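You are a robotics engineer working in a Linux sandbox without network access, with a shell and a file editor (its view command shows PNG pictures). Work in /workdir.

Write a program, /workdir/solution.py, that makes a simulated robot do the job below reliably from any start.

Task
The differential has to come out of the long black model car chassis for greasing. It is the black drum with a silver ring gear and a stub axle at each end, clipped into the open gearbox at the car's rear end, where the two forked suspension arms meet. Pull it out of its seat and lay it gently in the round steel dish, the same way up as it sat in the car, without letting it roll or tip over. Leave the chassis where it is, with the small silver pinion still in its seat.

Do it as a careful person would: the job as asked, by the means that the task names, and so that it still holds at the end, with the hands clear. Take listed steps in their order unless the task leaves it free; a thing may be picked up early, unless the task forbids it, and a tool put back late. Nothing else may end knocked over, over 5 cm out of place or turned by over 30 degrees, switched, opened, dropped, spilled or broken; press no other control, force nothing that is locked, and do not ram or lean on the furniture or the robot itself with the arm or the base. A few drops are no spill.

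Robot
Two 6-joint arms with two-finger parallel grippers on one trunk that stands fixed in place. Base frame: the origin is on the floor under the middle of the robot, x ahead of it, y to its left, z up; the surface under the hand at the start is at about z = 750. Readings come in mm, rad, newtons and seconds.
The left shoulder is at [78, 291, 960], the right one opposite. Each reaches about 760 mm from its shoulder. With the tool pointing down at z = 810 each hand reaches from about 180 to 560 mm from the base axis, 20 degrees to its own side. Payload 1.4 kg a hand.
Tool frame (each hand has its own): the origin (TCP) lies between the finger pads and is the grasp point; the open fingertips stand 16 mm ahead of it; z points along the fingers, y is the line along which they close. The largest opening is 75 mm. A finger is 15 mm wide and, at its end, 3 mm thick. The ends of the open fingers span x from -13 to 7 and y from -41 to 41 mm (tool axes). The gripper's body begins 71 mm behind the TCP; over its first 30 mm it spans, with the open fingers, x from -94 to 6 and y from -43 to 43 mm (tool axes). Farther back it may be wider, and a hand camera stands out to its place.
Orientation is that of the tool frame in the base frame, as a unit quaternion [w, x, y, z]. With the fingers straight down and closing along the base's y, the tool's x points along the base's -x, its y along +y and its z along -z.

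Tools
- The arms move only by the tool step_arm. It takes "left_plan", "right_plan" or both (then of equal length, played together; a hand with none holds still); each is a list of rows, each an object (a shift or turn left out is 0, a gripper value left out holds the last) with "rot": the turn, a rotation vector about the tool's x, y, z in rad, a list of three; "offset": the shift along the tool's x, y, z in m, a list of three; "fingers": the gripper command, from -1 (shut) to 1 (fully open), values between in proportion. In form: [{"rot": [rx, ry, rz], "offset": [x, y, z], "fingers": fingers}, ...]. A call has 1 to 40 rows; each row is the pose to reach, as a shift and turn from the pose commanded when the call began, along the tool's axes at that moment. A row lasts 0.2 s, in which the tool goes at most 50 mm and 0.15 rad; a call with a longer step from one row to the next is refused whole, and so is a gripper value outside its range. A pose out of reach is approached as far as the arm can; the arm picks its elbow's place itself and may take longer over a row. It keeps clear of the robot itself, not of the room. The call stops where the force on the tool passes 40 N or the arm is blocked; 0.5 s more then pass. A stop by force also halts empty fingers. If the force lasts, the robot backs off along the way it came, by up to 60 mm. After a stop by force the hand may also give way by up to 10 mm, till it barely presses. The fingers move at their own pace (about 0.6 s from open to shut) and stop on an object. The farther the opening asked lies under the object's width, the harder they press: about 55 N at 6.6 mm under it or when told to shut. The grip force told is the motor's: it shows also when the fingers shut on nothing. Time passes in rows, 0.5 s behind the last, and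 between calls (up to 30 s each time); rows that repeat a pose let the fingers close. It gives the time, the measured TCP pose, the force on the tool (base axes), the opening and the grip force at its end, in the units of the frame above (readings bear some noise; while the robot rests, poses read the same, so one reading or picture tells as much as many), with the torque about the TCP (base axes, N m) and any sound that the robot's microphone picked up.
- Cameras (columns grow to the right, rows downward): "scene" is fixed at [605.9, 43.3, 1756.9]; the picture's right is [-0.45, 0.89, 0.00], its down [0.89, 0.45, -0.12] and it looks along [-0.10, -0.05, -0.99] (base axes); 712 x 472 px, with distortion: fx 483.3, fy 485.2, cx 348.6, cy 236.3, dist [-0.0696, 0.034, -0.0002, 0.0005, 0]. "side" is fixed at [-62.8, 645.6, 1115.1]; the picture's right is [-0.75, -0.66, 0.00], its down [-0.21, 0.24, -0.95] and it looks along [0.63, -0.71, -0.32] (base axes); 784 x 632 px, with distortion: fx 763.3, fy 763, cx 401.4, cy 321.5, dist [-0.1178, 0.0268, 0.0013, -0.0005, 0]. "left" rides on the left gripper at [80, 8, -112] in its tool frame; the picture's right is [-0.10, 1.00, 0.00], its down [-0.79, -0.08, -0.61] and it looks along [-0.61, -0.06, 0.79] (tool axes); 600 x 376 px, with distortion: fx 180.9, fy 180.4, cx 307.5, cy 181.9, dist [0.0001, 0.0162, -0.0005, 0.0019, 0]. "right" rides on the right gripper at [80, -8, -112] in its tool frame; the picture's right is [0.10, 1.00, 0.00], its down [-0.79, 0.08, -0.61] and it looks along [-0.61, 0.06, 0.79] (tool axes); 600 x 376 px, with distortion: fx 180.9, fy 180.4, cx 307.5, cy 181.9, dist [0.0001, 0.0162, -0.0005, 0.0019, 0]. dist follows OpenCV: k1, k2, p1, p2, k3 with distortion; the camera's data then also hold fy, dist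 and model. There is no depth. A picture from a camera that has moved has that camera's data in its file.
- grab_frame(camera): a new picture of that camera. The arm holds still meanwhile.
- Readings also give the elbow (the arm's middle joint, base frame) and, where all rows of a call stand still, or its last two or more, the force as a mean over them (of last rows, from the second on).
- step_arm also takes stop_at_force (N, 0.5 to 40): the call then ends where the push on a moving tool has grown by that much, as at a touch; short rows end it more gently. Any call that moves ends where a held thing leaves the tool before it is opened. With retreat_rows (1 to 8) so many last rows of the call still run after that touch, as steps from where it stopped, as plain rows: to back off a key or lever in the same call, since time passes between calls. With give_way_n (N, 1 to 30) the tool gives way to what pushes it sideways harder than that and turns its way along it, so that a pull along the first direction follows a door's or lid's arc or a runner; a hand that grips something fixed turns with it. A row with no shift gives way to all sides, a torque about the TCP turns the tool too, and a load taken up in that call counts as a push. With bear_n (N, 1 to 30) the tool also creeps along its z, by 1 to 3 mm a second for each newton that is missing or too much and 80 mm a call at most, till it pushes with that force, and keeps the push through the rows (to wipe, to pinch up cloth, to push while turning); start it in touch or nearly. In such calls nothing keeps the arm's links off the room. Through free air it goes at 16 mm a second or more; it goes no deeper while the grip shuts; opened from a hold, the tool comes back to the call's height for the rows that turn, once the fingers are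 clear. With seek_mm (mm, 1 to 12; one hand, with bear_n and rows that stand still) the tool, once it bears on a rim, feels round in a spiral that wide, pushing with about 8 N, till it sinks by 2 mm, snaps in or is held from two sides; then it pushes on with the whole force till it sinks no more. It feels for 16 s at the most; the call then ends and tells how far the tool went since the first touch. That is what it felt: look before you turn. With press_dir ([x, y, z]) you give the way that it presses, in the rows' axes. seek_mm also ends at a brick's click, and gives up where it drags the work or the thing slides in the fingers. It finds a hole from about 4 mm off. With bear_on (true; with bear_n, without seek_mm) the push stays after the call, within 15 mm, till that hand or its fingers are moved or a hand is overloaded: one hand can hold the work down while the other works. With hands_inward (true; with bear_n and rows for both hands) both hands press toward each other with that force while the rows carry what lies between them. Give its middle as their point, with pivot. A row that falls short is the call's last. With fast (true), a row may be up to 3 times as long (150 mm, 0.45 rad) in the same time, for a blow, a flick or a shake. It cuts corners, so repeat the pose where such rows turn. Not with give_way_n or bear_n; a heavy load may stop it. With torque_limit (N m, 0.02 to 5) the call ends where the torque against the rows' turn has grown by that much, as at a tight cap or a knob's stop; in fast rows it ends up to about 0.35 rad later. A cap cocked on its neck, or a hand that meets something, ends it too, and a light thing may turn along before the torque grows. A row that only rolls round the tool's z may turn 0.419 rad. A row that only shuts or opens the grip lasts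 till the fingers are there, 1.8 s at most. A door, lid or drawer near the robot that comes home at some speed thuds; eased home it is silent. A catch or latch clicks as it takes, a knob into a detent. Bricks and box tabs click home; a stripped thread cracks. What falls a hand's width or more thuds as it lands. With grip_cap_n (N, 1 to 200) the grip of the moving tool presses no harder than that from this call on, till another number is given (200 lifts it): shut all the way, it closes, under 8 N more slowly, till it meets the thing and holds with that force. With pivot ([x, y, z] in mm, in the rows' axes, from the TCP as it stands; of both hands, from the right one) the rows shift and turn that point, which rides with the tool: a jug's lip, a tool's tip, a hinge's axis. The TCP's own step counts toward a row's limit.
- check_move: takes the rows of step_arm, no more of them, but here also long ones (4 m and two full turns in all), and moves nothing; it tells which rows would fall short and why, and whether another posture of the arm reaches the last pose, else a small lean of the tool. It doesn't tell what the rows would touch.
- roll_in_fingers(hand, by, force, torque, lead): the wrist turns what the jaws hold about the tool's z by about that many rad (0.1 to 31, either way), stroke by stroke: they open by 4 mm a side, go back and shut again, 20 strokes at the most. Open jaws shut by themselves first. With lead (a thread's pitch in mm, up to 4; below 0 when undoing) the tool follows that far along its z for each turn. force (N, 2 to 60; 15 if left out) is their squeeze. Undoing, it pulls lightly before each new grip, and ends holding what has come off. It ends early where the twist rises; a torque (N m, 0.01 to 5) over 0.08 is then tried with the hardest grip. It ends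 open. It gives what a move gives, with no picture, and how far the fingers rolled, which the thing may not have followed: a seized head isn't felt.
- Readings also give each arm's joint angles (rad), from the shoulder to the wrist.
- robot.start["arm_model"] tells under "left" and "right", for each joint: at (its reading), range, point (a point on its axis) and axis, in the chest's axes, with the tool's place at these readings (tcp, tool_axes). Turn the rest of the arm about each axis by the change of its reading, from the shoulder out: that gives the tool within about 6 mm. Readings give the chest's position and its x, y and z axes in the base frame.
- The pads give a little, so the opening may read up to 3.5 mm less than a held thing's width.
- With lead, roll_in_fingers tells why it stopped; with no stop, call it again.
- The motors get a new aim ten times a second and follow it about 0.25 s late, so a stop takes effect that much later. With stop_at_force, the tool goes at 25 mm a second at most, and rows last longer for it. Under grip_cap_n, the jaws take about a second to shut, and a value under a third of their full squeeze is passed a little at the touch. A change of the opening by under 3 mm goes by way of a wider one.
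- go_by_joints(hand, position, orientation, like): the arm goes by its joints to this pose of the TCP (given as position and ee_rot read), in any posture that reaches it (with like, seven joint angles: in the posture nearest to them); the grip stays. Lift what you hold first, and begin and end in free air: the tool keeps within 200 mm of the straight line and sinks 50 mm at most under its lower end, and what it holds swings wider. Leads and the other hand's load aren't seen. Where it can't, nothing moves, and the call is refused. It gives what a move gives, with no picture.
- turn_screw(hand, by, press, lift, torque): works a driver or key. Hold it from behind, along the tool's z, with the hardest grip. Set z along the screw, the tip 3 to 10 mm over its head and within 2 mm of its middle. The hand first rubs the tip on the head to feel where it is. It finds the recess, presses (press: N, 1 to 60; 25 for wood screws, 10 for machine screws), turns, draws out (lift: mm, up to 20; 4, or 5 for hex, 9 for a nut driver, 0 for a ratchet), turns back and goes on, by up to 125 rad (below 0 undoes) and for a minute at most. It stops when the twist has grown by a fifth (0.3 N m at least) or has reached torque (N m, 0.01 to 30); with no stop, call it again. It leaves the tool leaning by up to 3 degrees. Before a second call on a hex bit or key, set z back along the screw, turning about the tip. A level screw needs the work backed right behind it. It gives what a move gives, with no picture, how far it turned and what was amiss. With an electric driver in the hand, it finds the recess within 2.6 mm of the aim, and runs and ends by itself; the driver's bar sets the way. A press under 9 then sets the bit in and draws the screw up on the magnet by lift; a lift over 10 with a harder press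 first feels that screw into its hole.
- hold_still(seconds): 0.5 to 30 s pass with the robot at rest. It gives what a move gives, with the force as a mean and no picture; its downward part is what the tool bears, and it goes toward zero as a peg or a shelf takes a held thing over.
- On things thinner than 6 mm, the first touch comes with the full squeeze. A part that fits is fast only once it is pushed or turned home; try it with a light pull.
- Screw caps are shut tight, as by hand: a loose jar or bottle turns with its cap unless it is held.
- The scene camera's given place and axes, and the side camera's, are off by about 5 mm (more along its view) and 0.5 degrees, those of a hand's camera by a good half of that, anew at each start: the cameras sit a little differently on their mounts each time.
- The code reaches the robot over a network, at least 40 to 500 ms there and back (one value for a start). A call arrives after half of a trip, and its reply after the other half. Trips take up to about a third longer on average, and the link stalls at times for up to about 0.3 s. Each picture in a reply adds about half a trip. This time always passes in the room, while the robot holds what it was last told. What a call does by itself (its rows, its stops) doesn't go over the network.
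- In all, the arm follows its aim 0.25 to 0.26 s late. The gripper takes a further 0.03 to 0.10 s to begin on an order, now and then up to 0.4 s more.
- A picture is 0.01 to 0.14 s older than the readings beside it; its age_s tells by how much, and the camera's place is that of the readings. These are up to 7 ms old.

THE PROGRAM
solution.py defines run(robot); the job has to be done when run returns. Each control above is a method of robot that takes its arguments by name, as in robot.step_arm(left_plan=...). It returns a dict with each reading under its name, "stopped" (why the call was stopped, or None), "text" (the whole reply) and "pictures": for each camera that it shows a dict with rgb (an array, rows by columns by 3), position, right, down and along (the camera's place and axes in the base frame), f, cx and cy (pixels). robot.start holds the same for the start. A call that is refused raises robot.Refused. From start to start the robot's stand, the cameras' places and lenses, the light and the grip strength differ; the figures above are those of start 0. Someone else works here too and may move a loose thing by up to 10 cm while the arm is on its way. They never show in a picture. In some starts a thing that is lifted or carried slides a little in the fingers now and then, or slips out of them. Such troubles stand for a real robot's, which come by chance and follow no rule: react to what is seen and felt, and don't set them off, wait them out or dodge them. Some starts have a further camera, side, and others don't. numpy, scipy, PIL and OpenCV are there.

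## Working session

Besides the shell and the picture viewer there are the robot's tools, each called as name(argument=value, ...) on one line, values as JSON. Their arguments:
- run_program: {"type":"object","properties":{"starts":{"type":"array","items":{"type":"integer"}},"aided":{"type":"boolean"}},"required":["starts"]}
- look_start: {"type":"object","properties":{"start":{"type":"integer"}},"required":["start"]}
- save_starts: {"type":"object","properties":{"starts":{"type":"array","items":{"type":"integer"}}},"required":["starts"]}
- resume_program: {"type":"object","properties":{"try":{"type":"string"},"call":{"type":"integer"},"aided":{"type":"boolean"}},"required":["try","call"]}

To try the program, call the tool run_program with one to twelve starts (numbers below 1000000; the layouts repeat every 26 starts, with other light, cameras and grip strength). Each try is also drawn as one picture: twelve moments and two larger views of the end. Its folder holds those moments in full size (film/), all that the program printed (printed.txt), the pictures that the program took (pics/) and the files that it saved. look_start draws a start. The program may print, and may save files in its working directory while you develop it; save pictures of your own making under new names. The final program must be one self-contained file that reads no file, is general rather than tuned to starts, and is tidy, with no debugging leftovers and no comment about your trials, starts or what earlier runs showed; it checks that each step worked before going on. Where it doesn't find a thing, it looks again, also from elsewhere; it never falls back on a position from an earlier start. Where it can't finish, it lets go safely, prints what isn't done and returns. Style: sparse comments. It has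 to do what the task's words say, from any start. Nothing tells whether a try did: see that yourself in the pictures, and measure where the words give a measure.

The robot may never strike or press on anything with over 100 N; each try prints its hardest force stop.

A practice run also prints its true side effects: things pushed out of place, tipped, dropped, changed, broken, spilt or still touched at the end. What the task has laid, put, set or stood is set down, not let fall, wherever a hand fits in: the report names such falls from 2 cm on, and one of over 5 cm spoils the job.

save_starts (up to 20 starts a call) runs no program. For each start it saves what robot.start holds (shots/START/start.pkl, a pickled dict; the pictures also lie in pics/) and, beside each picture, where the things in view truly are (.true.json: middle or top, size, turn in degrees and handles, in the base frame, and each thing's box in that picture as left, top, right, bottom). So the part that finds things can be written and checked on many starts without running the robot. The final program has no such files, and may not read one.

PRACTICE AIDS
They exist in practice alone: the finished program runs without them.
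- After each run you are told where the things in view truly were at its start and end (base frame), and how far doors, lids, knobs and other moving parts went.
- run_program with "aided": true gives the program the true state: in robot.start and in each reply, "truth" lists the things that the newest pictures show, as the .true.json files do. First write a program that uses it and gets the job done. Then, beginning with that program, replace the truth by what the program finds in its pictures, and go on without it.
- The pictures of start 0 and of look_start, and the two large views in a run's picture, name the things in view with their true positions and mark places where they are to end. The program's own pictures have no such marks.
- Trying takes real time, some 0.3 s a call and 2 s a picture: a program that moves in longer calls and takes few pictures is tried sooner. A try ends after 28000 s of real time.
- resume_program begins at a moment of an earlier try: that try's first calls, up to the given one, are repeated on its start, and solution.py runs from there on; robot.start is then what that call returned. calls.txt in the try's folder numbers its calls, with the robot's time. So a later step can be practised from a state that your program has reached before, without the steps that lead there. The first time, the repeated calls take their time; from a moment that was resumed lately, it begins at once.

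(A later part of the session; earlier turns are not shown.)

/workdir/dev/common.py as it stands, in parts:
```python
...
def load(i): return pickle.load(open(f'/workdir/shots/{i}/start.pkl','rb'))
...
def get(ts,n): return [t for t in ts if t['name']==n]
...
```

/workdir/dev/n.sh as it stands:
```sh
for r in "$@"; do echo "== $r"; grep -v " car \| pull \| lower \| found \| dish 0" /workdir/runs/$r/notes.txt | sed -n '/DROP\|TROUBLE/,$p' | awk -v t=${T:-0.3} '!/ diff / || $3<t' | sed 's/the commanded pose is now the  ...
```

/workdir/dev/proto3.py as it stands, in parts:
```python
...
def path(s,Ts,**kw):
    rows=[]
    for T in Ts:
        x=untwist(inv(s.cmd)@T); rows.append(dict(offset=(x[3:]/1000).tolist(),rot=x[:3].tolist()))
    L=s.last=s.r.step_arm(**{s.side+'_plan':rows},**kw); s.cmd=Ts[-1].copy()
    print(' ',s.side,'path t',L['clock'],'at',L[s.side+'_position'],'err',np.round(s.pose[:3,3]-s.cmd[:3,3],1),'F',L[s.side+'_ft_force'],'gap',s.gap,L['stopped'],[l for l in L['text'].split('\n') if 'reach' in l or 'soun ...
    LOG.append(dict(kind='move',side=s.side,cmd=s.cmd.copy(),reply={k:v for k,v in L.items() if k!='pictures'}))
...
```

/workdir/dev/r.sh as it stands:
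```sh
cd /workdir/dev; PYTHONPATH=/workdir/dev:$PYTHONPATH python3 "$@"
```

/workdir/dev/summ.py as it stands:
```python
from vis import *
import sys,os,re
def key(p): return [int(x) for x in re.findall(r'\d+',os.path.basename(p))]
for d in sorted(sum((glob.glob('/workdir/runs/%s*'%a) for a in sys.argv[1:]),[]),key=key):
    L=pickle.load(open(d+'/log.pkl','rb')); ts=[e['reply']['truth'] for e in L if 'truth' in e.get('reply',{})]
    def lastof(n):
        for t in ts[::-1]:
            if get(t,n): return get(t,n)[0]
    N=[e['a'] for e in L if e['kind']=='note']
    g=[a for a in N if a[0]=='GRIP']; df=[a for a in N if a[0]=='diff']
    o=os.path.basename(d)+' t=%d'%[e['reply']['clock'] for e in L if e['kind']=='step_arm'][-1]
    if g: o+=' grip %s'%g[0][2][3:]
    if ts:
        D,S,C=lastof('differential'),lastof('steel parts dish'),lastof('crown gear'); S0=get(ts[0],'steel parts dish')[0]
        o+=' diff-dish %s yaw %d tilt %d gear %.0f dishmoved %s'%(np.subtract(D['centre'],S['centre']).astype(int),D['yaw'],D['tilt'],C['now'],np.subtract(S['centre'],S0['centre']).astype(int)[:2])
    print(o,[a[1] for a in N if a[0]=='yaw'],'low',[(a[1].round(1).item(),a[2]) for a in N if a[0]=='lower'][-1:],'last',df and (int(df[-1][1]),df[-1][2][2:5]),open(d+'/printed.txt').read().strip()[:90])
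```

```bash
cd /workdir; bash dev/r.sh summ.py 030 2>&1 | cut -c1-260; cat > /tmp/lay.py <<'E'
from vis import *
import re,os
M={}
for d in glob.glob('/workdir/runs/*'):
    try: L=pickle.load(open(d+'/log.pkl','rb'))
    except Exception: continue
    s=int(re.findall(r'\d+',os.path.basename(d))[1])
    if s in M: continue
    t=L[0]['reply'].get('truth')
    if t:
        g=get(t,'model car chassis')
        if g: M[s]=(np.round(g[0]['centre']).tolist(),'side' in L[0]['reply']['pictures'])
for s in sorted(M): print(s,s%26,M[s])
E
bash dev/r.sh /tmp/lay.py
```

```text
030_start46 t=129 grip [0.9, 0.3, 1.4] diff-dish [5 0 8] yaw -91 tilt 17 gear 3 dishmoved [0 0] [0] low [(-0.1, 2)] last (0, [-3.2, 1.8, -5.1]) The differential lies in the dish.
030_start47 t=93 grip [1.7, 0.3, 0.5] diff-dish [4 0 8] yaw -90 tilt 17 gear 1 dishmoved [0 0] [0] low [(-0.5, 2)] last (0, [-2.3, -1.8, -1.0]) The differential lies in the dish.
030_start48 t=111 grip [-0.0, 0.3, -0.6] diff-dish [5 0 8] yaw -92 tilt 17 gear -1 dishmoved [0 0] [0] low [(0.0, 2)] last (0, [-3.0, 1.4, -3.9]) The differential lies in the dish.
030_start49 t=90 grip [-0.1, 0.5, 0.6] diff-dish [3 1 8] yaw -90 tilt 17 gear 3 dishmoved [0 0] [0] low [(0.3, 2)] last (0, [-2.7, 1.0, -3.9]) The differential lies in the dish.
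030_start50 t=91 grip [0.1, 0.5, 1.5] diff-dish [3 0 8] yaw -89 tilt 18 gear 5 dishmoved [0 0] [0] low [(-0.0, 2)] last (0, [-1.0, -1.4, -4.6]) The differential lies in the dish.
030_start51 t=116 grip [-0.2, 0.2, -0.4] diff-dish [3 1 8] yaw -91 tilt 17 gear -1 dishmoved [0 0] [0] low [(-1.1, 2)] last (0, [-3.3, 1.3, -5.2]) The differential lies in the dish.
0 0 ([642.0, 70.0, 766.0], False)
1 1 ([592.0, 20.0, 766.0], True)
2 2 ([642.0, 20.0, 766.0], True)
3 3 ([642.0, 70.0, 766.0], True)
4 4 ([592.0, 20.0, 766.0], True)
5 5 ([642.0, 20.0, 766.0], True)
6 6 ([642.0, 70.0, 766.0], True)
7 7 ([592.0, 20.0, 766.0], True)
8 8 ([642.0, 20.0, 766.0], True)
9 9 ([642.0, 70.0, 766.0], True)
10 10 ([592.0, 20.0, 766.0], True)
11 11 ([642.0, 20.0, 766.0], True)
12 12 ([592.0, 20.0, 766.0], True)
13 13 ([642.0, 20.0, 766.0], True)
14 14 ([592.0, 20.0, 766.0], True)
15 15 ([642.0, 20.0, 766.0], True)
16 16 ([592.0, 20.0, 766.0], True)
17 17 ([642.0, 20.0, 766.0], True)
18 18 ([592.0, 20.0, 766.0], True)
19 19 ([642.0, 20.0, 766.0], True)
20 20 ([642.0, 20.0, 766.0], True)
21 21 ([642.0, 20.0, 766.0], True)
22 22 ([642.0, 20.0, 766.0], True)
23 23 ([642.0, 20.0, 766.0], True)
24 24 ([642.0, 20.0, 766.0], True)
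25 25 ([642.0, 20.0, 766.0], True)
26 0 ([642.0, 70.0, 766.0], True)
27 1 ([592.0, 20.0, 766.0], True)
28 2 ([642.0, 20.0, 766.0], True)
29 3 ([642.0, 70.0, 766.0], True)
30 4 ([592.0, 20.0, 766.0], True)
31 5 ([642.0, 20.0, 766.0], True)
32 6 ([642.0, 70.0, 766.0], True)
33 7 ([592.0, 20.0, 766.0], True)
34 8 ([642.0, 20.0, 766.0], True)
35 9 ([642.0, 70.0, 766.0], True)
36 10 ([592.0, 20.0, 766.0], True)
37 11 ([642.0, 20.0, 766.0], True)
38 12 ([592.0, 20.0, 766.0], True)
39 13 ([642.0, 20.0, 766.0], True)
40 14 ([592.0, 20.0, 766.0], True)
41 15 ([642.0, 20.0, 766.0], True)
42 16 ([592.0, 20.0, 766.0], True)
43 17 ([642.0, 20.0, 766.0], True)
44 18 ([592.0, 20.0, 766.0], True)
45 19 ([642.0, 20.0, 766.0], True)
46 20 ([642.0, 20.0, 766.0], True)
47 21 ([642.0, 20.0, 766.0], True)
48 22 ([642.0, 20.0, 766.0], True)
49 23 ([642.0, 20.0, 766.0], True)
50 24 ([642.0, 20.0, 766.0], True)
51 25 ([642.0, 20.0, 766.0], True)
```

```bash
cd /workdir; bash dev/r.sh summ.py 028 029 2>&1 | cut -c1-250; for d in runs/028* runs/029*; do echo $d $(grep -c TROUBLE $d/notes.txt); done; T=0.12 bash dev/n.sh 027_start35 027_start36 | head -120
```

```text
028_start39 t=301 grip [0.4, 0.2, -0.5] diff-dish [ 125 -174   23] yaw -91 tilt 0 gear 8 dishmoved [0 0] [] low [] last [] PULL 0 (0, 0, 4) [-0.0] [0.5]
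PULL 1 (1, 0, 4) [1.3] [2.4]
PULL 2 (2, 0, 4) [2.9] [-0.5]
P
028_start40 t=358 grip [-1.1, 0.3, -0.9] diff-dish [ 124 -175   23] yaw -91 tilt 0 gear 6 dishmoved [0 0] [] low [] last [] PULL 0 (0, 0, 4) [-0.0] [7.4]
PULL 1 (1, 0, 4) [4.6] [5.9]
PULL 2 (2, 0, 4) [5.3] [2.1]
PU
028_start41 t=317 grip [1.1, 0.6, 0.5] diff-dish [ 125 -174   23] yaw -91 tilt 0 gear 1 dishmoved [0 0] [] low [] last [] PULL 0 (0, 0, 4) [-0.0] [4.2]
PULL 1 (1, 0, 4) [2.0] [1.8]
PULL 2 (2, 0, 4) [1.9] [1.2]
PU
028_start42 t=295 grip [-0.3, 0.4, 0.0] diff-dish [ 125 -170   23] yaw -93 tilt 0 gear 2 dishmoved [0 0] [] low [] last [] PULL 0 (1, 0, 4) [-0.0] [-0.8]
PULL 1 (2, 0, 4) [-1.3] [-1.6]
PULL 2 (0, 0, 4) [-1.8] [2.8
029_start43 t=260 grip [1.7, 0.4, 0.9] diff-dish [ 126 -175   22] yaw -91 tilt 30 gear -47 dishmoved [0 0] [] low [] last [] PULL 0 ([7.2], ([452.0, 27.0, 812.0], 5, 0, 1)) fell ([3.2], ([455.0, 17.0, 782.0], 31, 2,
029_start44 t=151 grip [-0.3, 0.5, -0.0] diff-dish [ 125 -189   35] yaw -51 tilt 59 gear -6 dishmoved [0 0] [] low [] last [] PULL 0 ([1.7], ([408.0, 21.0, 818.0], 0, 0, 0)) fell ([21.8], ([407.0, 23.0, 782.0], 70, 1
029_start45 t=109 grip [-0.4, 0.3, 0.4] diff-dish [ 126 -183   24] yaw -90 tilt 5 gear -11 dishmoved [0 0] [] low [] last [] PULL 0 ([6.6], ([454.0, 23.0, 814.0], 0, 0, 0)) fell ([-5.3], ([456.0, 22.0, 783.0], 5, -1
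runs/028_start39 0
runs/028_start40 0
runs/028_start41 0
runs/028_start42 0
runs/029_start43 0
runs/029_start44 0
runs/029_start45 0
== 027_start35
65.0 TROUBLE the right arm stopped in row 1 held thing left the tool TRUE [456  70 782] yaw 1 rise 0 roll -34
80.0 changes [] [] TRUE [456  70 782] yaw 1 rise 0 roll -34
88.3 diff 0.11 [-12.7, 0.2, -1.3, 9.1, -15.8, -28.3] rise -13 
125.4 GRIP 61.4 [-0.3, -0.2, 0.2, 1.9, -0.8, 0.1] 
125.4 again 0.75 [0.0, 0.0, 0.0, 0.0, 0.0, 0.0] 
133.6 PRESS [-1.6 -1.3 -7.5] 
157.1 yaw 0 0.0 
157.1 DROP at 5 of 10 
159.1 TROUBLE the left arm forced drop TRUE [346  19 765] yaw 15 rise 14 roll 11
167.4 changes [[329.0, -66.0, 769.0], [461.0, 72.0, 769.0]] [0.2409999966621399, 0.1379999965429306] TRUE [314 -60 764] yaw 105 rise 16 roll 34
171.3 rest [8.7, 11.1, 103.5, 312.9, -71.8, 765.9] rolled -282.57 75.12 TRUE [314 -60 764] yaw 105 rise 16 roll 34
171.3 fetch 6 [17, 16, 15, 14] 
188.0 clasped 32.0 TRUE [314 -59 764] yaw 104 rise 16 roll 34
188.0 yaw 0 63.0 
193.9 TROUBLE row 8 held thing left the tool TRUE [288 -55 764] yaw 136 rise 17 roll 0
203.0 changes [[303.0, -61.0, 769.0], [461.0, 73.0, 769.0], [249.0, -235.0, 769.0]] [0.39899998903274536, 0.0820000022649765, 0.07199999690055847] TRU
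206.9 rest [8.2, 19.8, 133.7, 283.7, -66.5, 771.9] rolled -116.01 -42.86 TRUE [288 -55 764] yaw 136 rise 16 roll 0
206.9 fetch 6 [17, 16, 15, 14] 
224.3 clasped 32.2 TRUE [288 -55 764] yaw 137 rise 17 roll 0
224.3 yaw 0 -33.0 
260.4 aside [-0.2, 0.1, 0.0, 1.9, 0.6, 5.9] TRUE [366 367 765] yaw 0 rise 8 roll 14
268.6 rest [16.0, 0.3, 2.4, 362.1, 366.2, 766.7] rolled -6.95 -41.93 TRUE [363 362 764] yaw 3 rise 16 roll 4
280.4 ROLL -1.93 True TRUE [363 362 764] yaw 3 rise 16 roll 4
294.0 clasped 61.4 TRUE [364 361 764] yaw 2 rise 16 roll 0
294.0 yaw 0 0.0 
317.8 laid [9.0, -0.2, -0.2, 0.1, 3.7, 0.1] TRUE [332 254 769] yaw 1 rise 10 roll 0
323.9 rest [16.5, 0.0, 0.2, 330.0, 246.9, 776.2] rolled -1.69 -3.73 TRUE [332 251 768] yaw 1 rise 16 roll 0
329.5 end (np.float64(0.0), np.True_, np.False_, np.True_) TRUE [332 251 768] yaw 1 rise 16 roll 0
== 027_start36
67.5 DROP at 1 of 10 
69.4 TROUBLE the left arm forced drop TRUE [412  18 786] yaw 17 rise -8 roll 34
78.1 changes [[395.0, 15.0, 769.0]] [0.05299999937415123] TRUE [412  18 786] yaw 17 rise -8 roll 34
131.3 TROUBLE the fingers have missed their hold TRUE [413  15 786] yaw 20 rise -6 roll 34
134.7 !! ['right hand out of reach, approached as far as the arm can: row 2 (row 2: joint 3 at its end (1 is at the shoulder); short by 10.0 mm and 0.
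147.5 changes [[394.0, 18.0, 769.0]] [0.08500000089406967] TRUE [413  17 786] yaw 18 rise -8 roll 33
163.2 rest [-11.9, -1.6, 15.7, 409.8, 5.0, 795.7] rolled -50.8 -52.78 TRUE [413  17 786] yaw 18 rise -8 roll 33
163.2 fetch 6 [6, 3, 2, 3] 
186.1 clasped 32.1 TRUE [414  16 790] yaw 16 rise -7 roll 22
186.1 yaw 0 -42.0 
225.0 aside [-0.2, 0.4, 0.0, -1.1, 3.6, 5.4] TRUE [382 285 766] yaw -3 rise 4 roll 31
233.8 rest [11.0, -0.4, -4.0, 380.8, 274.7, 764.1] rolled 2.12 -41.53 TRUE [379 276 764] yaw 1 rise 16 roll 19
246.4 ROLL 17.47 True TRUE [379 276 764] yaw 1 rise 16 roll 19
263.3 clasped 61.6 TRUE [379 275 764] yaw 0 rise 16 roll 18
263.3 yaw -60 0.0 
290.0 laid [9.3, -0.6, -0.1, 2.3, 4.9, -0.4] TRUE [286 199 769] yaw -59 rise 9 roll 0
296.3 rest [15.7, -9.8, -63.4, 284.5, 191.4, 776.2] rolled 2.75 0.73 TRUE [284 196 768] yaw -59 rise 16 roll -3
303.9 end (np.float64(0.0), np.True_, np.False_, np.True_) TRUE [284 196 768] yaw -59 rise 16 roll -3
```

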